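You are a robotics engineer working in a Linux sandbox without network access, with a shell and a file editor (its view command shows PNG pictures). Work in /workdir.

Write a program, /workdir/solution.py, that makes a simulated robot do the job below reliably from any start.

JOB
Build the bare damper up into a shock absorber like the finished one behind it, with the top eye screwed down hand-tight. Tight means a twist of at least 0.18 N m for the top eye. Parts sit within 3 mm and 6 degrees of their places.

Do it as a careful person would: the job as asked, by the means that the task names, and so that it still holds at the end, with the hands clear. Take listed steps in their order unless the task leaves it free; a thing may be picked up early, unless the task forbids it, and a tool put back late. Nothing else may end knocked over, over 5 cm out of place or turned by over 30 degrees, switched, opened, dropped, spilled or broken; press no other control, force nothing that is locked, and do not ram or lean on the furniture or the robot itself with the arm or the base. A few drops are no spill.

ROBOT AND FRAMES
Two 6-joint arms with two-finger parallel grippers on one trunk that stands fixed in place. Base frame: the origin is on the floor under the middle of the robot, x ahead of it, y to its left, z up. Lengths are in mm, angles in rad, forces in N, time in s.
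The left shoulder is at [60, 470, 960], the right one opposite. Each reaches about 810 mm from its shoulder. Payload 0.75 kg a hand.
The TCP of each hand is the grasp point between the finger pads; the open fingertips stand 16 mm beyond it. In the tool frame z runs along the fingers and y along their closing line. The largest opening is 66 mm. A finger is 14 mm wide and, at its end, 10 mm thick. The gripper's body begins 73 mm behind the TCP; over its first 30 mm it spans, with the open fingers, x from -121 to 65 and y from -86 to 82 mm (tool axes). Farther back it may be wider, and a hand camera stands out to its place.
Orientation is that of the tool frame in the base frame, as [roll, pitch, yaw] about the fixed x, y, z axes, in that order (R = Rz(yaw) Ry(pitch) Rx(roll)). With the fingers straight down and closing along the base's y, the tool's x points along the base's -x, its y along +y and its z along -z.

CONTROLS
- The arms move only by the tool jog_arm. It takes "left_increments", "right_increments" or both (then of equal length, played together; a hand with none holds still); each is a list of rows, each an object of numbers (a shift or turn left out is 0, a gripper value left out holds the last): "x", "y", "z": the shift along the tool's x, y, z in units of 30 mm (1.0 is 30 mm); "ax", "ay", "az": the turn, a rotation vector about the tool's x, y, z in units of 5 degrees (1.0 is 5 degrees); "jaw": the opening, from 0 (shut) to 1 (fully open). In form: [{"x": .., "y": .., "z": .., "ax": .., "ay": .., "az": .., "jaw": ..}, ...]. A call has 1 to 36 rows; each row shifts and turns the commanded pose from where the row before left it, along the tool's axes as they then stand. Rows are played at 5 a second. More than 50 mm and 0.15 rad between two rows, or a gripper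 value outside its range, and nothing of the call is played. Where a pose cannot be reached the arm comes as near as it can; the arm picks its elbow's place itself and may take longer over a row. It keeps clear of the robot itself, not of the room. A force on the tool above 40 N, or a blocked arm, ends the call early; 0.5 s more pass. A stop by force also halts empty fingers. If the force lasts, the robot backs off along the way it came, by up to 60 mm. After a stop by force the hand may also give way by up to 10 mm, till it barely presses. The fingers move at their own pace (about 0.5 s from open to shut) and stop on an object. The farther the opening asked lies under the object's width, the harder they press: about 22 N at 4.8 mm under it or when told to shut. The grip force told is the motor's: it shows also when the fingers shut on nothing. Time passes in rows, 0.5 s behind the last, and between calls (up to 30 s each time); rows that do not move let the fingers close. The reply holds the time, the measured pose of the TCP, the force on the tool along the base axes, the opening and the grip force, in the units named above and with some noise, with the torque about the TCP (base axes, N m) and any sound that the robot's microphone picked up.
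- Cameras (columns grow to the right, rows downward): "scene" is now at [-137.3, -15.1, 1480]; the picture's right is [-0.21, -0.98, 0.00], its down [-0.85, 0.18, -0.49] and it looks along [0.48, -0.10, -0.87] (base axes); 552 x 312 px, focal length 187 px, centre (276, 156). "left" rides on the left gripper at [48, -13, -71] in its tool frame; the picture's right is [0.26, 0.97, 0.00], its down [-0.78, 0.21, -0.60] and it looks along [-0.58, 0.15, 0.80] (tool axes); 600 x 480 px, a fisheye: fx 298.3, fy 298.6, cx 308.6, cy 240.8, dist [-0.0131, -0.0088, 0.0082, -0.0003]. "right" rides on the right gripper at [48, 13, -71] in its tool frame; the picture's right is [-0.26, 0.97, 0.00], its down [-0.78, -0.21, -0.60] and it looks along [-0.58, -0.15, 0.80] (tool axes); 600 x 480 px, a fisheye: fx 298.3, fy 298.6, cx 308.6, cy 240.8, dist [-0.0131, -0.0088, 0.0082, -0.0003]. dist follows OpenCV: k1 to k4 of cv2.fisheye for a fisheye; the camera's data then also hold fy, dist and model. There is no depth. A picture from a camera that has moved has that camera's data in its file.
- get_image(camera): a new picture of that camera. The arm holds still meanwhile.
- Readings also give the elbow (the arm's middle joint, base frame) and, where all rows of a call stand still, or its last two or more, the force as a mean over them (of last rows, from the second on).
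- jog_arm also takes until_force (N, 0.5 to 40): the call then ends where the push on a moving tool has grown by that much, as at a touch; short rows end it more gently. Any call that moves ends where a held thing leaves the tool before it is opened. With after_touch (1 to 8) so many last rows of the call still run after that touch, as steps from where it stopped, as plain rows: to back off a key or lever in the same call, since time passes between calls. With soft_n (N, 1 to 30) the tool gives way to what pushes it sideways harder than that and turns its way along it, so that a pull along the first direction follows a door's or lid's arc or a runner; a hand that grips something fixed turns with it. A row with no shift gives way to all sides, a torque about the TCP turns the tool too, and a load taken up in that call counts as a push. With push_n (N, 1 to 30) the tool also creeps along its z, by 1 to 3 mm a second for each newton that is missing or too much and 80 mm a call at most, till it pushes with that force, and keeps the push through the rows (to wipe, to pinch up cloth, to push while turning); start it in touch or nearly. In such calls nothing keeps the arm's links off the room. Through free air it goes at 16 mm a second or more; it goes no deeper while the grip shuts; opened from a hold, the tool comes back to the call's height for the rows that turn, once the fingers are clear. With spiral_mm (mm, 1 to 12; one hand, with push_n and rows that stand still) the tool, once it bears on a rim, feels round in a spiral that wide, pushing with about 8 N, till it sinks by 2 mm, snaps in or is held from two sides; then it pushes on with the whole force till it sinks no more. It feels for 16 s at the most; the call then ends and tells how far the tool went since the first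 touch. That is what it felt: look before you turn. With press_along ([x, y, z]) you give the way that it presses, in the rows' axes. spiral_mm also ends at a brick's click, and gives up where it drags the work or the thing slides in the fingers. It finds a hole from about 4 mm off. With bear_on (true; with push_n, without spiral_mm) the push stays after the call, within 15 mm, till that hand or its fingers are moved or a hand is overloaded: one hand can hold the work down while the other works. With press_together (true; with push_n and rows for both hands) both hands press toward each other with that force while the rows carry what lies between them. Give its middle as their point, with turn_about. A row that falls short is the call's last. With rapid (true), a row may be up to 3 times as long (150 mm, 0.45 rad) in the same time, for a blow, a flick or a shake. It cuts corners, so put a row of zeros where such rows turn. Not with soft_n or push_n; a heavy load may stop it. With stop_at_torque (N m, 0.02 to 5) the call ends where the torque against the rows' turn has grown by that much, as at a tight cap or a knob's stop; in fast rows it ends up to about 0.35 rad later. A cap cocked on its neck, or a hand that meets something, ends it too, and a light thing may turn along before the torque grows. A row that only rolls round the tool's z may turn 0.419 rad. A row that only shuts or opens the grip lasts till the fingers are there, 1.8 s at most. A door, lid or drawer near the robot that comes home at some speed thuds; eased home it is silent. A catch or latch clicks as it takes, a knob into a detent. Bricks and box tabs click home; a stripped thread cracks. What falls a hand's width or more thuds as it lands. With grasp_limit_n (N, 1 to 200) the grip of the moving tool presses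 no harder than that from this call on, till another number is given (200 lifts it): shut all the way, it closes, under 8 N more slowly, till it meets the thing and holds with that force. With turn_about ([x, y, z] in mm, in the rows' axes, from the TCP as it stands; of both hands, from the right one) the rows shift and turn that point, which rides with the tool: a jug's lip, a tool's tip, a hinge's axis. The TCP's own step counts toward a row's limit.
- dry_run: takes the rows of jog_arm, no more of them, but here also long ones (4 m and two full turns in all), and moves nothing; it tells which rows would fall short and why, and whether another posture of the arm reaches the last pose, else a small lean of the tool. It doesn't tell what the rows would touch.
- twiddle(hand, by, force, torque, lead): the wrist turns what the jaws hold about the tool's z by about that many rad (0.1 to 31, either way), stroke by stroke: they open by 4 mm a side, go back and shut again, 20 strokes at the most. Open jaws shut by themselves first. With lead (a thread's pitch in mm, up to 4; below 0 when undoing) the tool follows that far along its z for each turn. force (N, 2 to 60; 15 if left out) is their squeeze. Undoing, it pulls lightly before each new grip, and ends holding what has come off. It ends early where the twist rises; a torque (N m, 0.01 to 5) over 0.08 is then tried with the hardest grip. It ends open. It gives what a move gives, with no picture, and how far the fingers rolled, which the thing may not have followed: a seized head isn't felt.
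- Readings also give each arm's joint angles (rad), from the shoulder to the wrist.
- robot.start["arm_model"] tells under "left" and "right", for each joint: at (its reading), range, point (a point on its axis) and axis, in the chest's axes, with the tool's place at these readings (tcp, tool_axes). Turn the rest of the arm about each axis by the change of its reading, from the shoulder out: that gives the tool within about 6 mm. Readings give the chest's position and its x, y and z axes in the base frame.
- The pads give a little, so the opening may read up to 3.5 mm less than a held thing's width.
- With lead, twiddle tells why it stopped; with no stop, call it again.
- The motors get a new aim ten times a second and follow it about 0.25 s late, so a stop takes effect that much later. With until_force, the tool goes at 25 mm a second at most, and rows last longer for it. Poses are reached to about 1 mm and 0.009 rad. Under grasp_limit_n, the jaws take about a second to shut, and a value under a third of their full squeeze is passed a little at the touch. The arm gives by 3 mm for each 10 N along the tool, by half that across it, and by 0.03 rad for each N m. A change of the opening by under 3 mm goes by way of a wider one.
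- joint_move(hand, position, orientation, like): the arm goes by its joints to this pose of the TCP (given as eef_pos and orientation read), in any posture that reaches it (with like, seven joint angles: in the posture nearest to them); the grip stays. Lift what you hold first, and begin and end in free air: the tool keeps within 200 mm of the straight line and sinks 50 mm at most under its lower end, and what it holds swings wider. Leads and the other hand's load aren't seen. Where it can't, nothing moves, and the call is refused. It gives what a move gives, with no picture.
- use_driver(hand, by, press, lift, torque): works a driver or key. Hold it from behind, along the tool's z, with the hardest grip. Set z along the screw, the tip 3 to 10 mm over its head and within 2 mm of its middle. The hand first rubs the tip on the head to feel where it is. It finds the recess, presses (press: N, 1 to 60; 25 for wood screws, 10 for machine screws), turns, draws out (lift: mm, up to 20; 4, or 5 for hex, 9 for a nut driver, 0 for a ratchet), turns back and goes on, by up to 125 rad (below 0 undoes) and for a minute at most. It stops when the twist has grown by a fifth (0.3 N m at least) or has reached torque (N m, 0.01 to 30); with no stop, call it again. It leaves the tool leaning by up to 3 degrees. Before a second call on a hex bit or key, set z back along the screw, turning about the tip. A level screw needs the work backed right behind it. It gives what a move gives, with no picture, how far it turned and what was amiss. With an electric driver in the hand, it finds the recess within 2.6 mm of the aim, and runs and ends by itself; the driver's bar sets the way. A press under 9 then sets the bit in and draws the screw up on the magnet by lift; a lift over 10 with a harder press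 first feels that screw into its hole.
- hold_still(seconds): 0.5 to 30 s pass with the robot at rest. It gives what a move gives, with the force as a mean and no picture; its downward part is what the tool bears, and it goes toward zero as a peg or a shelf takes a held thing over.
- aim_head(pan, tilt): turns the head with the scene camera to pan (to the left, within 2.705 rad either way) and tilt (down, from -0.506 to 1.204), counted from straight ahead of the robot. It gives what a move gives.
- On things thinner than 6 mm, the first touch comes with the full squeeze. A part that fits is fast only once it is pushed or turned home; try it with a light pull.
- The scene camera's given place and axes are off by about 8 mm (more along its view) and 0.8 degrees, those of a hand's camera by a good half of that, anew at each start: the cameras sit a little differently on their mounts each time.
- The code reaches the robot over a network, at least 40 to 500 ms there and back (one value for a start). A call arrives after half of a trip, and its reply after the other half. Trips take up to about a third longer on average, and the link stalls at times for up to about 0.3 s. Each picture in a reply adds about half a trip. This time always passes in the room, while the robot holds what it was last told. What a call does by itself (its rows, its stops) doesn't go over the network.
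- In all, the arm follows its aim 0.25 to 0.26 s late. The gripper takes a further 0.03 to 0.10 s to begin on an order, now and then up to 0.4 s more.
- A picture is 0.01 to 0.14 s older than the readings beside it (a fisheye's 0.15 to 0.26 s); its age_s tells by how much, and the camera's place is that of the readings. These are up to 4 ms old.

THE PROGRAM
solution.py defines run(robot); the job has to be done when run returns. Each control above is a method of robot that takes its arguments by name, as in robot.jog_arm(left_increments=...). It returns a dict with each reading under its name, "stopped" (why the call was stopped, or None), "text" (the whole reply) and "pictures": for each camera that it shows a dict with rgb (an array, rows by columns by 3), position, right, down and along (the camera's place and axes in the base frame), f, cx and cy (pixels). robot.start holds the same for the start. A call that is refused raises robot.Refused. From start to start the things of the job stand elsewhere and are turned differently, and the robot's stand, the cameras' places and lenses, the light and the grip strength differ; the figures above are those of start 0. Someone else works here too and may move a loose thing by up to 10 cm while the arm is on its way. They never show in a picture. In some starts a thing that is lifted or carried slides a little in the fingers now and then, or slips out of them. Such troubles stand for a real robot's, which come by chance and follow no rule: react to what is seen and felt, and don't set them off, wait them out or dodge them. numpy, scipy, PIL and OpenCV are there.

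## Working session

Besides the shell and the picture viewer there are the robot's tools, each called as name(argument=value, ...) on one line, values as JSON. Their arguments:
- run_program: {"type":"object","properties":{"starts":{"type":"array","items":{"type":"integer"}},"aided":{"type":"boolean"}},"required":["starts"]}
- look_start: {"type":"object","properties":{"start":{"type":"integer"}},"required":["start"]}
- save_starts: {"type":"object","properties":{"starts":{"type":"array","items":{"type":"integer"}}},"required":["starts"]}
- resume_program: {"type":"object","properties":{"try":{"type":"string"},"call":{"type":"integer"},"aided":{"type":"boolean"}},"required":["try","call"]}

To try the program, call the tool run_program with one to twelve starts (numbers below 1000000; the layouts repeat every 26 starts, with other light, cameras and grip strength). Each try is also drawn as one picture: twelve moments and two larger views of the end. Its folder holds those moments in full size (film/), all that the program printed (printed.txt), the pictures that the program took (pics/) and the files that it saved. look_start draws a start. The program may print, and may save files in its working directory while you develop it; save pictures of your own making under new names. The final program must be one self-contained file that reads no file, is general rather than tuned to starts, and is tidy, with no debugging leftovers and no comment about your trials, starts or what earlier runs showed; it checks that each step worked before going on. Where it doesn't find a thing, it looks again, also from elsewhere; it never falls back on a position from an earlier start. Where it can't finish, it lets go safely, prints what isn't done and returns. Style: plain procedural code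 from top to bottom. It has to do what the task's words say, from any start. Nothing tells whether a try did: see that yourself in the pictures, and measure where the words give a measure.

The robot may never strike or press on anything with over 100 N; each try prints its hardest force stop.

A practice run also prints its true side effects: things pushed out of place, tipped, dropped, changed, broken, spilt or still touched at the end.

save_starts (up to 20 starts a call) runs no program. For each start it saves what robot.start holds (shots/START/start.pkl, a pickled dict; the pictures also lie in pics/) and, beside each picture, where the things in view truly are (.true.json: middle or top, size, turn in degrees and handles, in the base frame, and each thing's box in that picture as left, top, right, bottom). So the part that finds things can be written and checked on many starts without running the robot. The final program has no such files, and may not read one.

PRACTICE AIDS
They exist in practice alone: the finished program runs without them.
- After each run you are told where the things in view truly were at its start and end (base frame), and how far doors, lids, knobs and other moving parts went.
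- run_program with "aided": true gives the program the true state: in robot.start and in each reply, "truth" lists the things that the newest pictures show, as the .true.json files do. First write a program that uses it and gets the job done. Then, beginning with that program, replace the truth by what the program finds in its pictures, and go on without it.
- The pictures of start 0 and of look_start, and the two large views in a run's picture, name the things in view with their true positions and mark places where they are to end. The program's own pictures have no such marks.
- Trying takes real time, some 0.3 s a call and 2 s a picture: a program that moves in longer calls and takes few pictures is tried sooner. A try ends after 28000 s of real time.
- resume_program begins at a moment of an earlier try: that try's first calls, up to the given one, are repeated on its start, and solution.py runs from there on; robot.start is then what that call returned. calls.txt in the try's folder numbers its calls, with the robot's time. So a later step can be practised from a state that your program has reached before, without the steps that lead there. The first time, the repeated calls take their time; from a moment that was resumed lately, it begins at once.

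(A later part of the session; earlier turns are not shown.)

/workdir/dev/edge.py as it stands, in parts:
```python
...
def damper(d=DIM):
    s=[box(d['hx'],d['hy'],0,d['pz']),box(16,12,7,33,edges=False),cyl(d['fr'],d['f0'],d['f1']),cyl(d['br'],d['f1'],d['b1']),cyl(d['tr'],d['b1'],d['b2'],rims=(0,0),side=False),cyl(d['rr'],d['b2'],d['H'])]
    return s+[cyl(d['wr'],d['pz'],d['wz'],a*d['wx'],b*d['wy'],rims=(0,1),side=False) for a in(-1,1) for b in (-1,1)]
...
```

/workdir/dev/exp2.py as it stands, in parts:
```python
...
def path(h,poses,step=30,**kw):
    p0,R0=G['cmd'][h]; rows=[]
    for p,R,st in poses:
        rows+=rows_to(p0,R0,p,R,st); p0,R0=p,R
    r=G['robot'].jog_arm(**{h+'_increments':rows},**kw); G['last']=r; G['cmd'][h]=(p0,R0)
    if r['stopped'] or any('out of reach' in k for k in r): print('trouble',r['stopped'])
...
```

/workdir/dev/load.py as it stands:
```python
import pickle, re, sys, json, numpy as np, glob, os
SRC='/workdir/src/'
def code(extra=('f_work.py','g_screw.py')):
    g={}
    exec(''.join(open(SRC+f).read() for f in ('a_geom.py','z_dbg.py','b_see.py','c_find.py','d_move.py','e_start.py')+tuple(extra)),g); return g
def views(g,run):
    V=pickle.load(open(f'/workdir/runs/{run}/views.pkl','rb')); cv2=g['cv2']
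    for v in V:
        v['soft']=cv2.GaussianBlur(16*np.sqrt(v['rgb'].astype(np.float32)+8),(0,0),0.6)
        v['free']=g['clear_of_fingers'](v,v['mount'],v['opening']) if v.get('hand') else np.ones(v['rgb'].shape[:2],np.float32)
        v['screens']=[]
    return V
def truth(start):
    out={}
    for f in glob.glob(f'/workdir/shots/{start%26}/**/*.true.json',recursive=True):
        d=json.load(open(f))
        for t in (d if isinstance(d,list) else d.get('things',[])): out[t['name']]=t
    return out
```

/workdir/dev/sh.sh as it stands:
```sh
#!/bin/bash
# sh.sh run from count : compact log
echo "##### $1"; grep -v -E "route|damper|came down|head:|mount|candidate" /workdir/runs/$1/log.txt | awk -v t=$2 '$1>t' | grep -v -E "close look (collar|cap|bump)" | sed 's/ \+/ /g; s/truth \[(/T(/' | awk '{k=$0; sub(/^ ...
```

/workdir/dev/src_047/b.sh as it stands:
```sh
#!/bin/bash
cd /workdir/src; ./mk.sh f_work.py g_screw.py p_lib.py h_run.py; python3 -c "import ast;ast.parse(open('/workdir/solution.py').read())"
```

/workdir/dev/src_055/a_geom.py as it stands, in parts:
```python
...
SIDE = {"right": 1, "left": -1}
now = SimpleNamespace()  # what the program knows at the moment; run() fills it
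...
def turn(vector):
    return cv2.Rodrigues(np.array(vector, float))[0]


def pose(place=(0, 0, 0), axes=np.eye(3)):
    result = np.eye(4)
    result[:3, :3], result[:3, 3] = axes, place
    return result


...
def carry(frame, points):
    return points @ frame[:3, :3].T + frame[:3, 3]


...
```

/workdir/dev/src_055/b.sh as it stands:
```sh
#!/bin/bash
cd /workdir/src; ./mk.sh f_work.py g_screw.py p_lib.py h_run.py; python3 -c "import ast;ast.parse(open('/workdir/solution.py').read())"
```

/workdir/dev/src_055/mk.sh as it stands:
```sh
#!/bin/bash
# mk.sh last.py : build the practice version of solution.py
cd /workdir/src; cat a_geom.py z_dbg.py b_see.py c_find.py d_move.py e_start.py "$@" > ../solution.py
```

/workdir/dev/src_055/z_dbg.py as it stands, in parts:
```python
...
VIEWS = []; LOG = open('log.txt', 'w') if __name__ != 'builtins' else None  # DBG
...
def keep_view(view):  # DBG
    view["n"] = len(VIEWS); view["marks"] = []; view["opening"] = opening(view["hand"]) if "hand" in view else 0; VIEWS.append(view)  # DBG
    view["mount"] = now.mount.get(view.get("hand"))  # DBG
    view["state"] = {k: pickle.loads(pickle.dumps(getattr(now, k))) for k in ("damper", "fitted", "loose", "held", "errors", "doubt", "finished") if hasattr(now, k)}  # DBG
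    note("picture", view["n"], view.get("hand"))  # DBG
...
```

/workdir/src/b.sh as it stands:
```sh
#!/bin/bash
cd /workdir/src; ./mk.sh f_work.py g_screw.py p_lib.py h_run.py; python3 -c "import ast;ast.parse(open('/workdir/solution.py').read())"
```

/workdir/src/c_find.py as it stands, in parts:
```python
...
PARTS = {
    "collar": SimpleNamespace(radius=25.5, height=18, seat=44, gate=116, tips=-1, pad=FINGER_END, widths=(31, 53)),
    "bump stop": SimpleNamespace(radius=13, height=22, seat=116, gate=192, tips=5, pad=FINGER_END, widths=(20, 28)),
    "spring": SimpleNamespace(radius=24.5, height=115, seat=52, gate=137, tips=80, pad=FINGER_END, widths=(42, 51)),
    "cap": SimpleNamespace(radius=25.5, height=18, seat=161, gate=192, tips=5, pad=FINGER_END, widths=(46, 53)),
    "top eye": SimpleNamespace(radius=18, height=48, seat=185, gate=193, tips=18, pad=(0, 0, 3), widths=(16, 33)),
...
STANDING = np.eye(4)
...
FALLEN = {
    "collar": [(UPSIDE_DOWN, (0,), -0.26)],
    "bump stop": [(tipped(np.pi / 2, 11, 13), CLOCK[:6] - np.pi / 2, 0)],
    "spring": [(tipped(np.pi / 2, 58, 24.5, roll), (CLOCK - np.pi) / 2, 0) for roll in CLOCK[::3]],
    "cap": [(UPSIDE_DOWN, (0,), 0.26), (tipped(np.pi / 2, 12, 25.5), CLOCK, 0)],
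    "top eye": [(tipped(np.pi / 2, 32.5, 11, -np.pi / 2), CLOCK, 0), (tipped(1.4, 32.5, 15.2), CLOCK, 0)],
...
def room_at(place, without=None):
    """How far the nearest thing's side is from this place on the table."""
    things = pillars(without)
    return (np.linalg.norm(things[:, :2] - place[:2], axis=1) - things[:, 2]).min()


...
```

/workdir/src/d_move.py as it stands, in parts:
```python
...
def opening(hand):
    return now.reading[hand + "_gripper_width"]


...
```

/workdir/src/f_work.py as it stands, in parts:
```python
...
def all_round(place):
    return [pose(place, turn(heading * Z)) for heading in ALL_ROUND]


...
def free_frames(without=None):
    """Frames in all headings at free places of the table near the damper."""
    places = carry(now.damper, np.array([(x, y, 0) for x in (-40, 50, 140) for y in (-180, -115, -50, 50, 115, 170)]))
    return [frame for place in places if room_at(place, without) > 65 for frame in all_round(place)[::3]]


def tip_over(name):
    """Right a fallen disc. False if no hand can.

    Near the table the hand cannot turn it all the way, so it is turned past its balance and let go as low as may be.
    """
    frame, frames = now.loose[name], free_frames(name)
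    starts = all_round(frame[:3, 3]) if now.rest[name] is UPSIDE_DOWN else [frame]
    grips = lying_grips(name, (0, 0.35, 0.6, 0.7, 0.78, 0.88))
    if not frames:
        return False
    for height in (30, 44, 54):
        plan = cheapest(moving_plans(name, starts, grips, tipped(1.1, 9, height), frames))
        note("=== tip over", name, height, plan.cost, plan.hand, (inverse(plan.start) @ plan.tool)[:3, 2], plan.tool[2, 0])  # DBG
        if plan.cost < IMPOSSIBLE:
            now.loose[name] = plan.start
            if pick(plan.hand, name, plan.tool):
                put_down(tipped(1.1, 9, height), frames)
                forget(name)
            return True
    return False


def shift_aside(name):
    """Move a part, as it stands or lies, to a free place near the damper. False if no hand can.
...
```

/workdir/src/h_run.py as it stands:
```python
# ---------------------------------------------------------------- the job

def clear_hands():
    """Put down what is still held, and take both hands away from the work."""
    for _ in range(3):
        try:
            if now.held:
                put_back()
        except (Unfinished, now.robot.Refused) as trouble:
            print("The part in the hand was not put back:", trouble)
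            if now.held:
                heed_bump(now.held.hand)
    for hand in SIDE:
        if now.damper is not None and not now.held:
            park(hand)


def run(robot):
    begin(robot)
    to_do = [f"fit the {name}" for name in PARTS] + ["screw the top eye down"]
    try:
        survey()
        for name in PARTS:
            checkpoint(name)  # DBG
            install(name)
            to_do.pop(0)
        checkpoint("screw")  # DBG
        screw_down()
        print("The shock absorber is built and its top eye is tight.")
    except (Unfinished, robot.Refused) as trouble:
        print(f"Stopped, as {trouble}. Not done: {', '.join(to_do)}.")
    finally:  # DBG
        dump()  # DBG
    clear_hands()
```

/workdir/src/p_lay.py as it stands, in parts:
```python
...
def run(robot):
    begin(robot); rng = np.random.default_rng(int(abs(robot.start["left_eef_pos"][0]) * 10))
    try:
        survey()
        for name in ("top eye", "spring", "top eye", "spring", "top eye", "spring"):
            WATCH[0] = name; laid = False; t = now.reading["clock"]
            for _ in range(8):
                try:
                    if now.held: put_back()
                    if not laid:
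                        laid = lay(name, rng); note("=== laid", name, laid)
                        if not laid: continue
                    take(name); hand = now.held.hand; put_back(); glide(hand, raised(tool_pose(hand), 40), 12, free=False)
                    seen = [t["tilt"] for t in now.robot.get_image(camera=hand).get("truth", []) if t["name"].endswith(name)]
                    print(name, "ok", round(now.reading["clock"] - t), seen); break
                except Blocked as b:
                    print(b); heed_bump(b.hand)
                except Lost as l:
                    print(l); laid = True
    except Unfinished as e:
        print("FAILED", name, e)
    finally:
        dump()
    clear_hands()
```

View /tmp/m.png

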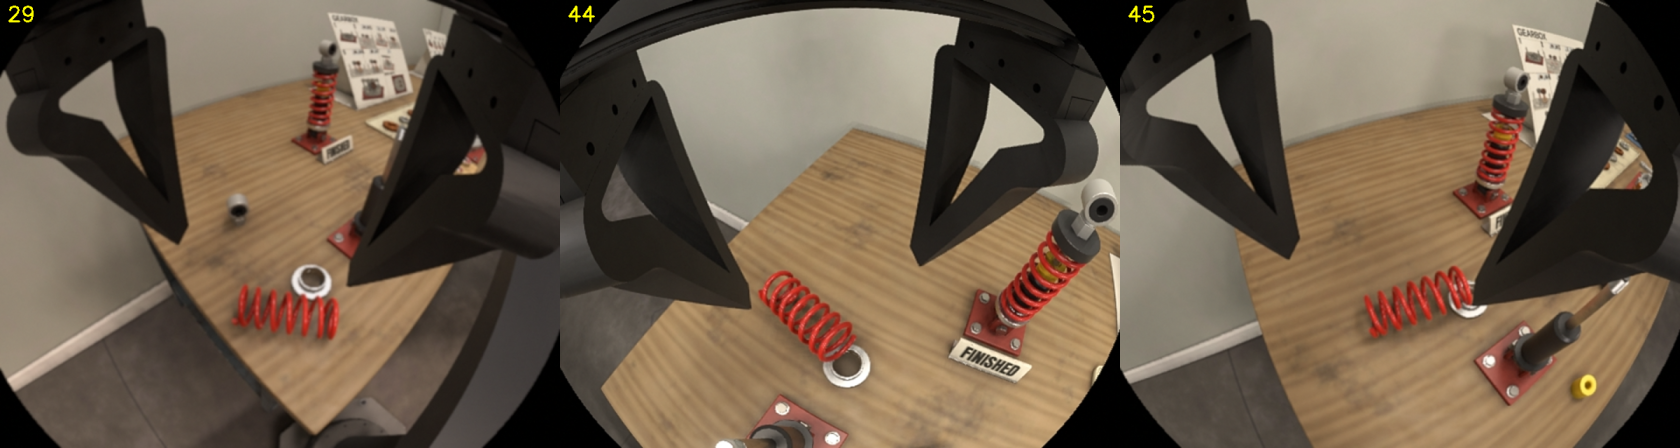

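```bash
cd /workdir; python3 - <<'E'
p='/workdir/src/f_work.py'; s=open(p).read()
s=s.replace('''    """Frames in all headings at free places of the table near the damper."""
    places = carry(now.damper, np.array([(x, y, 0) for x in (-40, 50, 140) for y in (-180, -115, -50, 50, 115, 170)]))
    return [frame for place in places if room_at(place, without) > 65 for frame in all_round(place)[::3]]
''','''    """Frames in all headings at the freest places of the table near the damper."""
    places = carry(now.damper, np.array([(x, y, 0) for x in (-40, 50, 140) for y in (-180, -115, -50, 50, 115, 170)]))
    rooms = np.array([room_at(place, without) for place in places])
    return [frame for place in places[rooms >= min(np.sort(rooms)[-3], 65)] for frame in all_round(place)[::3]]
''')
s=s.replace('''    if not frames:
        return False
''','')
open(p,'w').write(s)
E
grep -n "frames" src/f_work.py | head -40
cat > dev/t60.py <<'E'
import sys; sys.path.insert(0,'/workdir/dev')
from load import *
g=code(); now=g['now']; globals().update({k:g[k] for k in g if not k.startswith('__')})
V=pickle.load(open('/workdir/runs/061_start9/views.pkl','rb')); vars(now).update(V[29]['state']); now.bumps=[]; now.parked={h:False for h in SIDE}
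now.rest={k:STANDING for k in PARTS}; now.rest['spring']=FALLEN['spring'][0][0]; now.loose['spring']=pose([361.5,25.4,730],turn(np.radians(39)*Z))
print({(tuple(f[:2,3].round()),round(room_at(f[:3,3]))) for f in free_frames()})
g['pick']=lambda *a: False
print(shift_aside('spring'),shift_aside('collar'))
E
python3 dev/t60.py
```

```text
116:def put_down(rest, frames):
117:    """Set the held part on the table with this rest in the handiest of these frames, or else as it was taken."""
119:    cost, tool = setting_pose(hand, name, setting_grip(), rest, frames)
122:        cost, tool = setting_pose(hand, name, setting_grip(), rest, frames + free_frames())
168:def free_frames(without=None):
180:    frame, frames = now.loose[name], free_frames(name)
184:        plan = cheapest(moving_plans(name, starts, grips, tipped(1.1, 9, height), frames))
189:                put_down(tipped(1.1, 9, height), frames)
201:    frames, rest = free_frames(), now.rest[name]
209:        plan = moving_plans(name, [now.loose[name]], grips, rest, frames)[0]
213:                put_down(rest, frames)
{((np.float64(519.0), np.float64(-97.0)), 47), ((np.float64(519.0), np.float64(-197.0)), 54), ((np.float64(339.0), np.float64(-327.0)), 50)}
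  0.0 === shift aside spring 1011.58 right
  0.0 === shift aside spring 2.07 right
  0.0 === shift aside collar 4.25 right
True True
```

```bash
cd /workdir/src && sed -i 's/for name in ("top eye", "spring", "top eye", "spring", "top eye", "spring"):/for name in ("top eye", "spring", "top eye", "top eye", "top eye", "spring"):/' p_lay.py && ./mk.sh f_work.py g_screw.py p_lib.py h_run.py p_lay.py; python3 -c "import ast;ast.parse(open('/workdir/solution.py').read())"
```

```text
(no output)
```

run_program(starts=[2,5,9,12,17,22,24,7], aided=true)

```text
start 2: the simulator could not run this start; take another

start 5: the simulator could not run this start; take another

start 9: the simulator could not run this start; take another

start 12: the program ran to its end; ended at 1768 s after 479 calls; force stops 0; side effects: none; picture: runs/062_start12/film.png
truly, at the start (base frame, mm): spring collar middle [558.0, -139.0, 739.0], turned 63.0 degrees; yellow bump stop middle [431.0, -298.0, 741.0], turned 6.0 degrees; red shock spring middle [560.0, 40.0, 787.0], turned -116.0 degrees; black spring cap middle [355.0, -379.0, 739.0], turned -55.0 degrees; top eye middle [341.0, -166.0, 754.0], turned 6.0 degrees; silver gear shaft middle [470.0, -515.0, 777.0], turned 90.0 degrees; small red-sealed bearing middle [385.0, -515.0, 742.0], turned 90.0 degrees; brown gear shaft middle [470.0, -579.0, 777.0], turned 90.0 degrees; shaft block middle [425.0, -547.0, 742.0], turned -90.0 degrees
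truly, at the end (base frame, mm): spring collar middle [558.0, -139.0, 739.0], turned 63.0 degrees; yellow bump stop middle [431.0, -298.0, 741.0], turned 6.0 degrees; red shock spring middle [448.0, -2.0, 787.0], turned 110.0 degrees; black spring cap middle [355.0, -379.0, 739.0], turned -55.0 degrees; top eye middle [354.0, 26.0, 754.0], turned 143.0 degrees; silver gear shaft middle [470.0, -515.0, 777.0], turned 90.0 degrees; small red-sealed bearing middle [385.0, -515.0, 742.0], turned 90.0 degrees; brown gear shaft middle [470.0, -579.0, 777.0], turned 90.0 degrees; large red-sealed bearing middle [385.0, -579.0, 744.0], turned 90.0 degrees; shaft block middle [425.0, -547.0, 742.0], turned -90.0 degrees; medium brown gear middle [595.0, -535.0, 740.0], turned -120.0 degrees
the top eye has left the fingers
the top eye has left the fingers
top eye ok 250 [0]
the spring has left the fingers
spring ok 164 [0]
top eye ok 150 [0]
top eye ok 413 [0]
the top eye has left the fingers
top eye ok 429 [0]
the spring has left the fingers
the spring has left the fingers
spring ok 284 [0]

start 17: the program ran to its end; ended at 1428 s after 363 calls; force stops 0; side effects: none; picture: runs/062_start17/film.png
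truly, at the start (base frame, mm): spring collar middle [255.0, -108.0, 739.0], turned 40.0 degrees; yellow bump stop middle [298.0, 35.0, 741.0], turned 72.0 degrees; red shock spring middle [415.0, -10.0, 787.0], turned -86.0 degrees; black spring cap middle [348.0, -210.0, 739.0], turned 152.0 degrees; top eye middle [451.0, -129.0, 754.0], turned 145.0 degrees; silver gear shaft middle [370.0, -465.0, 777.0], turned 90.0 degrees; small red-sealed bearing middle [285.0, -465.0, 742.0], turned 90.0 degrees; brown gear shaft middle [370.0, -529.0, 777.0], turned 90.0 degrees; shaft block middle [325.0, -497.0, 742.0], turned -90.0 degrees; medium brown gear middle [495.0, -485.0, 740.0], turned -120.0 degrees; large red-sealed bearing middle [285.0, -529.0, 744.0], turned 90.0 degrees
truly, at the end (base frame, mm): spring collar middle [255.0, -108.0, 739.0], turned 40.0 degrees; yellow bump stop middle [298.0, 35.0, 741.0], turned 72.0 degrees; red shock spring middle [413.0, 5.0, 787.0], turned -55.0 degrees; black spring cap middle [348.0, -210.0, 739.0], turned 152.0 degrees; top eye middle [413.0, -265.0, 754.0], turned 88.0 degrees; silver gear shaft middle [370.0, -465.0, 777.0], turned 90.0 degrees; brown gear shaft middle [370.0, -529.0, 777.0], turned 90.0 degrees; small red-sealed bearing middle [285.0, -465.0, 742.0], turned 90.0 degrees; shaft block middle [325.0, -497.0, 742.0], turned -90.0 degrees; large red-sealed bearing middle [285.0, -529.0, 744.0], turned 90.0 degrees; medium brown gear middle [495.0, -485.0, 740.0], turned -120.0 degrees; small silver gear middle [495.0, -570.0, 740.0], turned 70.0 degrees
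top eye ok 173 [0]
spring ok 219 []
top eye ok 152 []
top eye ok 191 []
top eye ok 226 []
spring ok 373 [0]

start 22: the simulator could not run this start; take another

start 24: the program ran to its end; ended at 1286 s after 351 calls; force stops 0; side effects: none; picture: runs/062_start24/film.png
truly, at the start (base frame, mm): spring collar middle [481.0, -101.0, 739.0], turned -158.0 degrees; yellow bump stop middle [293.0, -144.0, 741.0], turned 113.0 degrees; red shock spring middle [306.0, -208.0, 787.0], turned -86.0 degrees; black spring cap middle [371.0, -320.0, 739.0], turned 88.0 degrees; top eye middle [358.0, 29.0, 754.0], turned -116.0 degrees; silver gear shaft middle [420.0, -465.0, 777.0], turned 90.0 degrees; small red-sealed bearing middle [335.0, -465.0, 742.0], turned 90.0 degrees
truly, at the end (base frame, mm): spring collar middle [481.0, -101.0, 739.0], turned -158.0 degrees; yellow bump stop middle [293.0, -144.0, 741.0], turned 113.0 degrees; red shock spring middle [341.0, 67.0, 787.0], turned -90.0 degrees; black spring cap middle [371.0, -320.0, 739.0], turned 87.0 degrees; top eye middle [440.0, -244.0, 754.0], turned -153.0 degrees; silver gear shaft middle [420.0, -465.0, 777.0], turned 90.0 degrees; brown gear shaft middle [420.0, -529.0, 777.0], turned 90.0 degrees; small red-sealed bearing middle [335.0, -465.0, 742.0], turned 90.0 degrees; large red-sealed bearing middle [335.0, -529.0, 744.0], turned 90.0 degrees; shaft block middle [375.0, -497.0, 742.0], turned -90.0 degrees; medium brown gear middle [545.0, -485.0, 740.0], turned -120.0 degrees; small silver gear middle [545.0, -570.0, 740.0], turned 70.0 degrees
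top eye ok 163 [0]
spring ok 129 [0]
top eye ok 140 [0]
top eye ok 206 [0]
top eye ok 277 [0]
spring ok 294 [0]

start 7: the simulator could not run this start; take another
```

```bash
cd /workdir; ls -la runs | grep 062; for s in 2 5 9 22 7; do ls runs/062_start$s 2>&1 | head; done; du -sh runs; df -h /workdir /tmp | cat; free -g; ls -la runs/062_start12
```

```text
drwxr-xr-x   4 agent agent  4096 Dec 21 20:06 062_start12
drwxr-xr-x   4 agent agent  4096 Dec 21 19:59 062_start17
drwxr-xr-x   4 agent agent  4096 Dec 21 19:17 062_start2
drwxr-xr-x   4 agent agent  4096 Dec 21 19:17 062_start22
drwxr-xr-x   4 agent agent  4096 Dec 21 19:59 062_start24
drwxr-xr-x   4 agent agent  4096 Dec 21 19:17 062_start5
drwxr-xr-x   4 agent agent  4096 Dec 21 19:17 062_start7
drwxr-xr-x   4 agent agent  4096 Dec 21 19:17 062_start9
log.txt
pics
printed.txt
solution.py
log.txt
pics
printed.txt
solution.py
log.txt
pics
printed.txt
solution.py
log.txt
pics
printed.txt
solution.py
log.txt
pics
printed.txt
solution.py
5.5G	runs
Filesystem      Size  Used Avail Use% Mounted on
/dev/vda        252G  7.4G   74G  10% /
/dev/vda        252G  7.4G   74G  10% /
               total        used        free      shared  buff/cache   available
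Mem:               3           0           3           0           0           3
Swap:              0           0           0
total 85044
drwxr-xr-x   4 agent agent     4096 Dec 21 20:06 .
drwxr-xr-x 260 agent agent    12288 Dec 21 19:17 ..
-rw-r--r--   1 agent agent     9949 Jan  1  1970 calls.txt
drwxr-xr-x   2 agent agent     4096 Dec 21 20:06 film
-rw-r--r--   1 agent agent  1338548 Jan  1  1970 film.png
-rw-r--r--   1 agent agent    53318 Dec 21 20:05 log.txt
drwxr-xr-x   2 agent agent    12288 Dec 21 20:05 pics
-rw-r--r--   1 agent agent      307 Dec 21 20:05 printed.txt
-rw-r--r--   1 agent agent    88876 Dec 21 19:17 solution.py
-rw-r--r--   1 agent agent 85540877 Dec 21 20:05 views.pkl
```

```bash
cd /workdir; for s in 2 5 9 22 7; do echo "## $s"; ls -la runs/062_start$s | tail -5; cat runs/062_start$s/printed.txt | tail -8; tail -3 runs/062_start$s/log.txt | cut -c1-150; ls runs/062_start$s/pics | wc -l; done; dmesg 2>/dev/null | tail -15
```

```text
## 2
drwxr-xr-x   2 agent agent 20480 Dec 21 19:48 .link
-rw-r--r--   1 agent agent 30935 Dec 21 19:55 log.txt
drwxr-xr-x   2 agent agent 12288 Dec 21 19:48 pics
-rw-r--r--   1 agent agent    91 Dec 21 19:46 printed.txt
-rw-r--r--   1 agent agent 88876 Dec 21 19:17 solution.py
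top eye ok 199 [0]
spring ok 196 [180]
the top eye has left the fingers
top eye ok 404 [0]
977.4   candidate top eye 0.00 [ 428.64 -143.21  731.45] 77.05 0.78 0.20
977.4   candidate top eye 0.17 [ 423.14 -149.59  731.7 ] 79.86 0.78 0.62
977.4   candidate top eye 0.00 [ 383.26 -124.6   730.64] -8.99 0.71 0.24
184
## 5
drwxr-xr-x   2 agent agent 20480 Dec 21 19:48 .link
-rw-r--r--   1 agent agent 28809 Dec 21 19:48 log.txt
drwxr-xr-x   2 agent agent 12288 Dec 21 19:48 pics
-rw-r--r--   1 agent agent   152 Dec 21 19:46 printed.txt
-rw-r--r--   1 agent agent 88876 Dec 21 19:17 solution.py
top eye ok 168 [0]
the spring has left the fingers
spring ok 218 []
the top eye has left the fingers
top eye ok 156 []
the top eye has left the fingers
1001.1 picture 64 left
1001.1 close look collar [-1.48  3.01  1.06  0.    0.   -0.09] 0.75
1001.1 close look top eye [-0.89 -1.01  0.11  0.    0.    0.03] 0.73
202
## 9
drwxr-xr-x   2 agent agent 12288 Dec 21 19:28 .link
-rw-r--r--   1 agent agent 22850 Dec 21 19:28 log.txt
drwxr-xr-x   2 agent agent  4096 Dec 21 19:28 pics
-rw-r--r--   1 agent agent    36 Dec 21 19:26 printed.txt
-rw-r--r--   1 agent agent 88876 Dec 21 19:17 solution.py
top eye ok 259 [0]
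spring ok 144 []
582.8 gripped top eye 20.70 32.50
582.8   route left 875 49.89
592.1 picture 39 left
122
## 22
drwxr-xr-x   2 agent agent 20480 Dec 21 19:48 .link
-rw-r--r--   1 agent agent 33285 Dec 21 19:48 log.txt
drwxr-xr-x   2 agent agent 12288 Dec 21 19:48 pics
-rw-r--r--   1 agent agent    77 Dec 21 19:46 printed.txt
-rw-r--r--   1 agent agent 88876 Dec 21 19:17 solution.py
top eye ok 254 [0]
spring ok 128 [180]
top eye ok 168 [0]
top eye ok 217 [0]
948.2 picture 57 right
948.2 close look cap [-2.24 -1.86  0.9   0.    0.   -0.57] 0.78
948.2 close look top eye [-0.78  0.53  0.85  0.    0.   -1.52] 0.62
190
## 7
drwxr-xr-x   2 agent agent 12288 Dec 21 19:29 .link
-rw-r--r--   1 agent agent 22805 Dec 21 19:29 log.txt
drwxr-xr-x   2 agent agent  4096 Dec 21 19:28 pics
-rw-r--r--   1 agent agent    58 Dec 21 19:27 printed.txt
-rw-r--r--   1 agent agent 88876 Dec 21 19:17 solution.py
top eye ok 211 [0]
spring ok 139 [180]
top eye ok 166 [0]
686.0 head: spring [ 33.   -12.    -0.54] 1.11 1.61
686.0 head: spring [-24.    18.    -0.54] 1.07 1.61
686.0   truth [('eye', [373.0, 52.0, 741.0], -165.0, 91)]
134
```

```bash
cd /workdir/src && python3 - <<'E'
p='z_dbg.py'; s=open(p).read()
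s=s.replace('''view["opening"] = opening(view["hand"]) if "hand" in view else 0; VIEWS.append(view)  # DBG''','''view["opening"] = opening(view["hand"]) if "hand" in view else 0; VIEWS.append(view)  # DBG
    if len(VIEWS) > 9: VIEWS[-10] = {k: v for k, v in VIEWS[-10].items() if k not in ("soft", "cues", "free")}  # DBG''')
open(p,'w').write(s)
E
./b.sh; rm -rf ../runs/06[012]*/pics
```

```text
(no output)
```

run_program(starts=[184,176,170,140,134,109], aided=true)

```text
start 184: the program ran to its end; ended at 633 s after 200 calls; force stops 0; side effects: none; picture: runs/063_start184/film.png
truly, at the start (base frame, mm): spring collar middle [258.0, 138.0, 739.0], turned 12.0 degrees; yellow bump stop middle [433.0, 4.0, 741.0], turned -76.0 degrees; red shock spring middle [304.0, 241.0, 787.0], turned -1.0 degrees; black spring cap middle [369.0, -73.0, 739.0], turned -111.0 degrees; top eye middle [351.0, 165.0, 754.0], turned -53.0 degrees; silver gear shaft middle [370.0, -315.0, 777.0], turned 90.0 degrees; small red-sealed bearing middle [285.0, -315.0, 742.0], turned 90.0 degrees
truly, at the end (base frame, mm): spring collar middle [330.0, 50.0, 783.0], turned -59.0 degrees; yellow bump stop middle [330.0, 50.0, 856.0], turned -71.0 degrees; red shock spring middle [330.0, 51.0, 839.0], turned -8.0 degrees; black spring cap middle [330.0, 50.0, 900.0], turned -138.0 degrees; top eye middle [330.0, 50.0, 933.0], turned -87.0 degrees; brown gear shaft middle [370.0, -379.0, 777.0], turned 90.0 degrees; silver gear shaft middle [370.0, -315.0, 777.0], turned 90.0 degrees; large red-sealed bearing middle [285.0, -379.0, 744.0], turned 90.0 degrees; shaft block middle [325.0, -347.0, 742.0], turned -90.0 degrees; small red-sealed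 bearing middle [285.0, -315.0, 742.0], turned 90.0 degrees; small silver gear middle [495.0, -420.0, 740.0], turned 70.0 degrees; large brown gear middle [495.0, -510.0, 740.0], turned -52.0 degrees; medium brown gear middle [495.0, -335.0, 740.0], turned -120.0 degrees; long gear tray middle [495.0, -555.0, 735.0], turned -90.0 degrees; large silver gear middle [495.0, -595.0, 740.0], turned -137.0 degrees
The top eye stands a twist of 0.45 N m.
The shock absorber is built and its top eye is tight.

start 176: the program ran to its end; ended at 616 s after 192 calls; force stops 0; side effects: none; picture: runs/063_start176/film.png
truly, at the start (base frame, mm): spring collar middle [254.0, -1.0, 739.0], turned 8.0 degrees; yellow bump stop middle [238.0, -95.0, 741.0], turned -58.0 degrees; red shock spring middle [488.0, -141.0, 787.0], turned -161.0 degrees; black spring cap middle [534.0, 53.0, 739.0], turned 114.0 degrees; top eye middle [364.0, 32.0, 754.0], turned -105.0 degrees
truly, at the end (base frame, mm): spring collar middle [331.0, -100.0, 783.0], turned 81.0 degrees; yellow bump stop middle [330.0, -100.0, 856.0], turned -175.0 degrees; red shock spring middle [331.0, -99.0, 839.0], turned -139.0 degrees; black spring cap middle [330.0, -100.0, 900.0], turned 77.0 degrees; top eye middle [330.0, -100.0, 933.0], turned -163.0 degrees; silver gear shaft middle [370.0, -465.0, 777.0], turned 90.0 degrees; brown gear shaft middle [370.0, -529.0, 777.0], turned 90.0 degrees; small red-sealed bearing middle [285.0, -465.0, 742.0], turned 90.0 degrees; large red-sealed bearing middle [285.0, -529.0, 744.0], turned 90.0 degrees; shaft block middle [325.0, -497.0, 742.0], turned -90.0 degrees; medium brown gear middle [495.0, -485.0, 740.0], turned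 -120.0 degrees; small silver gear middle [495.0, -570.0, 740.0], turned 70.0 degrees
The top eye stands a twist of 0.47 N m.
The shock absorber is built and its top eye is tight.

start 170: the program ran to its end; ended at 593 s after 193 calls; force stops 0; side effects: none; picture: runs/063_start170/film.png
truly, at the start (base frame, mm): spring collar middle [493.0, -60.0, 739.0], turned -154.0 degrees; yellow bump stop middle [556.0, 10.0, 741.0], turned 42.0 degrees; red shock spring middle [476.0, 44.0, 787.0], turned -171.0 degrees; black spring cap middle [322.0, 72.0, 739.0], turned -45.0 degrees; top eye middle [283.0, -175.0, 754.0], turned 168.0 degrees
truly, at the end (base frame, mm): spring collar middle [330.0, -50.0, 783.0], turned -157.0 degrees; yellow bump stop middle [330.0, -50.0, 856.0], turned -6.0 degrees; red shock spring middle [330.0, -51.0, 839.0], turned 157.0 degrees; black spring cap middle [330.0, -50.0, 900.0], turned -47.0 degrees; top eye middle [330.0, -50.0, 933.0], turned -161.0 degrees; silver gear shaft middle [370.0, -415.0, 777.0], turned 90.0 degrees; brown gear shaft middle [370.0, -479.0, 777.0], turned 90.0 degrees; large red-sealed bearing middle [285.0, -479.0, 744.0], turned 90.0 degrees; small red-sealed bearing middle [285.0, -415.0, 742.0], turned 90.0 degrees; shaft block middle [325.0, -447.0, 742.0], turned -90.0 degrees; medium brown gear middle [495.0, -435.0, 740.0], turned -120.0 degrees; small silver gear middle [495.0, -520.0, 740.0], turned 70.0 degrees; large brown gear middle [495.0, -610.0, 740.0], turned -52.0 degrees
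The top eye stands a twist of 0.49 N m.
The shock absorber is built and its top eye is tight.

start 140: the program ran to its end; ended at 606 s after 212 calls; force stops 0; side effects: none; picture: runs/063_start140/film.png
truly, at the start (base frame, mm): spring collar middle [596.0, 116.0, 739.0], turned 11.0 degrees; yellow bump stop middle [494.0, -172.0, 741.0], turned -109.0 degrees; red shock spring middle [472.0, 72.0, 787.0], turned -57.0 degrees; black spring cap middle [316.0, 64.0, 739.0], turned -138.0 degrees; top eye middle [332.0, -72.0, 754.0], turned -108.0 degrees; silver gear shaft middle [420.0, -365.0, 777.0], turned 90.0 degrees; small red-sealed bearing middle [335.0, -365.0, 742.0], turned 90.0 degrees
truly, at the end (base frame, mm): spring collar middle [381.0, 0.0, 783.0], turned -32.0 degrees; yellow bump stop middle [380.0, 0.0, 856.0], turned -63.0 degrees; red shock spring middle [381.0, 0.0, 839.0], turned -70.0 degrees; black spring cap middle [380.0, 0.0, 900.0], turned 177.0 degrees; top eye middle [380.0, 0.0, 933.0], turned 159.0 degrees; brown gear shaft middle [420.0, -429.0, 777.0], turned 90.0 degrees; silver gear shaft middle [420.0, -365.0, 777.0], turned 90.0 degrees; large red-sealed bearing middle [335.0, -429.0, 744.0], turned 90.0 degrees; small red-sealed bearing middle [335.0, -365.0, 742.0], turned 90.0 degrees; shaft block middle [375.0, -397.0, 742.0], turned -90.0 degrees; small silver gear middle [545.0, -470.0, 740.0], turned 70.0 degrees; medium brown gear middle [545.0, -385.0, 740.0], turned -120.0 degrees
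The top eye stands a twist of 0.45 N m.
The shock absorber is built and its top eye is tight.

start 134: the program ran to its end; ended at 540 s after 184 calls; force stops 0; side effects: none; picture: runs/063_start134/film.png
truly, at the start (base frame, mm): spring collar middle [329.0, -221.0, 739.0], turned 90.0 degrees; yellow bump stop middle [443.0, -299.0, 741.0], turned -118.0 degrees; red shock spring middle [401.0, -220.0, 787.0], turned -159.0 degrees; black spring cap middle [491.0, -160.0, 739.0], turned 4.0 degrees; top eye middle [299.0, 32.0, 754.0], turned 118.0 degrees; silver gear shaft middle [420.0, -465.0, 777.0], turned 90.0 degrees; small red-sealed bearing middle [335.0, -465.0, 742.0], turned 90.0 degrees; brown gear shaft middle [420.0, -529.0, 777.0], turned 90.0 degrees; shaft block middle [375.0, -497.0, 742.0], turned -90.0 degrees; large red-sealed bearing middle [335.0, -529.0, 744.0], turned 90.0 degrees
truly, at the end (base frame, mm): spring collar middle [380.0, -100.0, 783.0], turned -137.0 degrees; yellow bump stop middle [380.0, -100.0, 856.0], turned 23.0 degrees; red shock spring middle [381.0, -99.0, 839.0], turned -140.0 degrees; black spring cap middle [380.0, -100.0, 900.0], turned 40.0 degrees; top eye middle [380.0, -100.0, 933.0], turned 16.0 degrees; silver gear shaft middle [420.0, -465.0, 777.0], turned 90.0 degrees; brown gear shaft middle [420.0, -529.0, 777.0], turned 90.0 degrees; small red-sealed bearing middle [335.0, -465.0, 742.0], turned 90.0 degrees; large red-sealed bearing middle [335.0, -529.0, 744.0], turned 90.0 degrees; shaft block middle [375.0, -497.0, 742.0], turned -90.0 degrees; medium brown gear middle [545.0, -485.0, 740.0], turned -120.0 degrees
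The top eye stands a twist of 0.45 N m.
The shock absorber is built and its top eye is tight.

start 109: the program ran to its end; ended at 691 s after 219 calls; force stops 0; side effects: none; picture: runs/063_start109/film.png
truly, at the start (base frame, mm): spring collar middle [374.0, 224.0, 739.0], turned 176.0 degrees; yellow bump stop middle [454.0, 75.0, 741.0], turned 125.0 degrees; red shock spring middle [422.0, -107.0, 787.0], turned -147.0 degrees; black spring cap middle [290.0, -42.0, 739.0], turned -32.0 degrees; top eye middle [490.0, 189.0, 754.0], turned -83.0 degrees; silver gear shaft middle [370.0, -315.0, 777.0], turned 90.0 degrees; small red-sealed bearing middle [285.0, -315.0, 742.0], turned 90.0 degrees; brown gear shaft middle [370.0, -379.0, 777.0], turned 90.0 degrees; shaft block middle [325.0, -347.0, 742.0], turned -90.0 degrees; large red-sealed bearing middle [285.0, -379.0, 744.0], turned 90.0 degrees
truly, at the end (base frame, mm): spring collar middle [330.0, 50.0, 783.0], turned 157.0 degrees; yellow bump stop middle [330.0, 50.0, 856.0], turned 117.0 degrees; red shock spring middle [331.0, 50.0, 839.0], turned -126.0 degrees; black spring cap middle [330.0, 50.0, 900.0], turned 5.0 degrees; top eye middle [330.0, 50.0, 933.0], turned -87.0 degrees; brown gear shaft middle [370.0, -379.0, 777.0], turned 90.0 degrees; silver gear shaft middle [370.0, -315.0, 777.0], turned 90.0 degrees; large red-sealed bearing middle [285.0, -379.0, 744.0], turned 90.0 degrees; shaft block middle [325.0, -347.0, 742.0], turned -90.0 degrees; small red-sealed bearing middle [285.0, -315.0, 742.0], turned 90.0 degrees; small silver gear middle [495.0, -420.0, 740.0], turned 70.0 degrees; large brown gear middle [495.0, -510.0, 740.0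], turned -52.0 degrees; medium brown gear middle [495.0, -335.0, 740.0], turned -120.0 degrees; long gear tray middle [495.0, -555.0, 735.0], turned -90.0 degrees; large silver gear middle [495.0, -595.0, 740.0], turned -137.0 degrees
The top eye stands a twist of 0.44 N m.
The shock absorber is built and its top eye is tight.
```

```bash
cd /workdir; for s in 184 176 170 140 134 109; do echo "## $s"; grep -E "=== |jog|put down|HEARD" runs/063_start$s/log.txt | cut -c1-110; done
```

```text
## 184
 81.4 === plan collar 1.63 left 0.00 14.52
168.8 === plan bump stop 1.04 left 12.00 -60.90
239.6 === plan spring 0.43 left 0.00 -48.20
295.0 === plan cap 1.49 right 22.00 84.80
383.3 === plan top eye 0.37 left 0.00 -54.91
608.4   jog left {'stop_at_torque': 0.22} stopped in row 14 (left hand): the torque grew by the amount asked; 
## 176
 81.8 === plan collar 0.28 right 0.00 -21.38
115.3 === plan collar 0.30 right 0.00 -21.38
183.1 === plan bump stop 3.42 right 12.00 155.30
205.0 === plan bump stop 1.09 right 12.00 167.86
268.3 === plan spring 0.04 right 0.00 36.47
327.6 === plan cap 1.92 left 32.00 -24.18
389.5 === plan top eye 0.83 right 12.00 75.82
591.0   jog right {'stop_at_torque': 0.22} stopped in row 15 (right hand): the torque grew by the amount asked
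## 170
 81.6 === plan collar 0.84 right 12.00 60.62
149.7 === plan bump stop 5.65 right 40.00 72.64
188.6 === plan bump stop 4.77 left 32.00 -11.32
244.0 === plan spring 1.39 left 32.00 -28.44
296.9 === plan cap 1.14 right 12.00 60.71
362.7 === plan top eye 0.19 right 0.00 -10.06
565.7   jog right {'stop_at_torque': 0.22} stopped in row 15 (right hand): the torque grew by the amount asked
## 140
 74.4 === plan collar 2.34 left 22.00 -12.57
145.1 === plan bump stop 1.72 right 22.00 12.19
219.3 === plan spring 1.13 left 22.00 -42.69
271.8 === plan cap 2.33 left 32.00 -11.36
334.4 === plan top eye 6.56 left 22.00 -12.68
364.9 === plan top eye 3.32 right 22.00 67.08
581.3   jog left {'stop_at_torque': 0.22} stopped in row 6 (left hand): the torque grew by the amount asked; t
## 134
 66.2 === plan collar 2.52 right 32.00 -35.63
154.0 === plan bump stop 0.36 right 0.00 -96.00
214.1 === plan spring 0.18 right 0.00 30.81
274.5 === plan cap 0.12 right 0.00 12.11
333.1 === plan top eye 0.28 right 0.00 113.86
515.5   jog right {'stop_at_torque': 0.22} stopped in row 14 (right hand): the torque grew by the amount asked
## 109
 78.4 === plan collar 0.32 left 0.00 -34.07
153.1 === plan bump stop 0.40 left 0.00 -47.99
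221.0 === plan spring 1.61 right 22.00 44.38
281.2 === plan cap 0.98 left 0.00 -94.23
398.8 === plan top eye 0.15 left 0.00 -86.47
664.1   jog left {'stop_at_torque': 0.22} stopped in row 14 (left hand): the torque grew by the amount asked; 
```

```bash
cd /workdir/src && python3 fin.py && cp ../solution.py ../dev/solution_064.py && rm -rf ../dev/src_064 && cp -r ../src ../dev/src_064 && grep -n -i -E "dbg|truth|pickle|open\(|note\(|run [0-9]|start [0-9]" ../solution.py; sed -n '/^def lies_otherwise/,/^def spring_has_moved/p;/^def free_frames/,/^def take(/p' ../solution.py
```

```text
unused: []
long: [] lines 1718
def lies_otherwise(name, view, score):
    """Whether the view shows a part, whose noted pose fits it with this score, another way up. If so that is noted."""
    match = best_match(name, [view], now.loose[name][:3, 3], 45)
    if not match:
        return False
    noted, seen = now.loose[name] @ now.rest[name], match[0] @ match[1]
    if abs(noted[2, 2] - seen[2, 2]) < 0.1 and noted[:, 2] @ seen[:, 2] > 0.9:
        return False
    if name not in DISCS and (in_sight(view, seen, name) < 0.9 or fit_part(name, [view], *match[:2])[1] < score):
        return False
    now.loose[name], now.rest[name] = match[:2]
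    return True


def look_closely(hand, name):
    """Correct the pose of a loose part from just above it. False if it, or one beside it, is not as it was."""
    view, before = look(hand), dict(now.loose)
    for other, frame in before.items():
        rest, near = now.rest[other], np.linalg.norm(frame[:2, 3] - before[name][:2, 3]) < 150
        if other == name or near and in_sight(view, frame @ rest, other) > 0.9:
            headings = HEADINGS[other] if other == "spring" and not lies(rest) else (0,)
            found, score = fit_part(other, [view], frame, rest, headings)
            doubted = score < 0.55 or name in DISCS or name == "top eye" and name in now.last_seen
            if other == name and doubted and lies_otherwise(name, view, score):
                return False
            if score < (0.42 if other == name else 0.25):
                forget(other)
            elif other == name:
                now.loose[name] = found
    return len(now.loose) == len(before)


def spring_has_moved(wanted):
def free_frames(without=None):
    """Frames in all headings at the freest places of the table near the damper."""
    places = carry(now.damper, np.array([(x, y, 0) for x in (-40, 50, 140) for y in (-180, -115, -50, 50, 115, 170)]))
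    rooms = np.array([room_at(place, without) for place in places])
    return [frame for place in places[rooms >= min(np.sort(rooms)[-3], 65)] for frame in all_round(place)[::3]]


def tip_over(name):
    """Right a fallen disc. False if no hand can.

    Near the table the hand cannot turn it all the way, so it is turned past its balance and let go as low as may be.
    """
    frame, frames = now.loose[name], free_frames(name)
    starts = all_round(frame[:3, 3]) if now.rest[name] is UPSIDE_DOWN else [frame]
    grips = lying_grips(name, (0, 0.35, 0.6, 0.7, 0.78, 0.88))
    for height in (30, 44, 54):
        plan = cheapest(moving_plans(name, starts, grips, tipped(1.1, 9, height), frames))
        if plan.cost < IMPOSSIBLE:
            now.loose[name] = plan.start
            if pick(plan.hand, name, plan.tool):
                put_down(tipped(1.1, 9, height), frames)
                forget(name)
            return True
    return False


def shift_aside(name):
    """Move a part, as it stands or lies, to a free place near the damper. False if no hand can.

    One that stands at the very end of the reach is taken with the fingertips, a little short of its middle;
    a spring that has rolled against something is taken nearer to one end.
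    """
    frames, rest = free_frames(), now.rest[name]
    headings = CLOCK[::3] if name == "top eye" else ALL_ROUND[::2]
    ways = [[holding_pose(name, np.zeros(3), tilt, heading) for tilt in (0, 0.4, 0.7, 0.82) for heading in headings],
            [holding_pose(name, turn(heading * Z) @ X * -11, 0.82, heading) for heading in ALL_ROUND]]
    if lies(rest):
        ways = [lying_grips(name, (-0.7, -0.35, 0, 0.35, 0.7), CLOCK[:6] if rest is UPSIDE_DOWN else (0,), (-off, off))
                for off in ((0, 20, 40) if name == "spring" else (0,))]
    for grips in ways:
        plan = moving_plans(name, [now.loose[name]], grips, rest, frames)[0]
        if plan.cost < IMPOSSIBLE:
            if pick(plan.hand, name, plan.tool):
                put_down(rest, frames)
            return True
    return False


def take(name):
```

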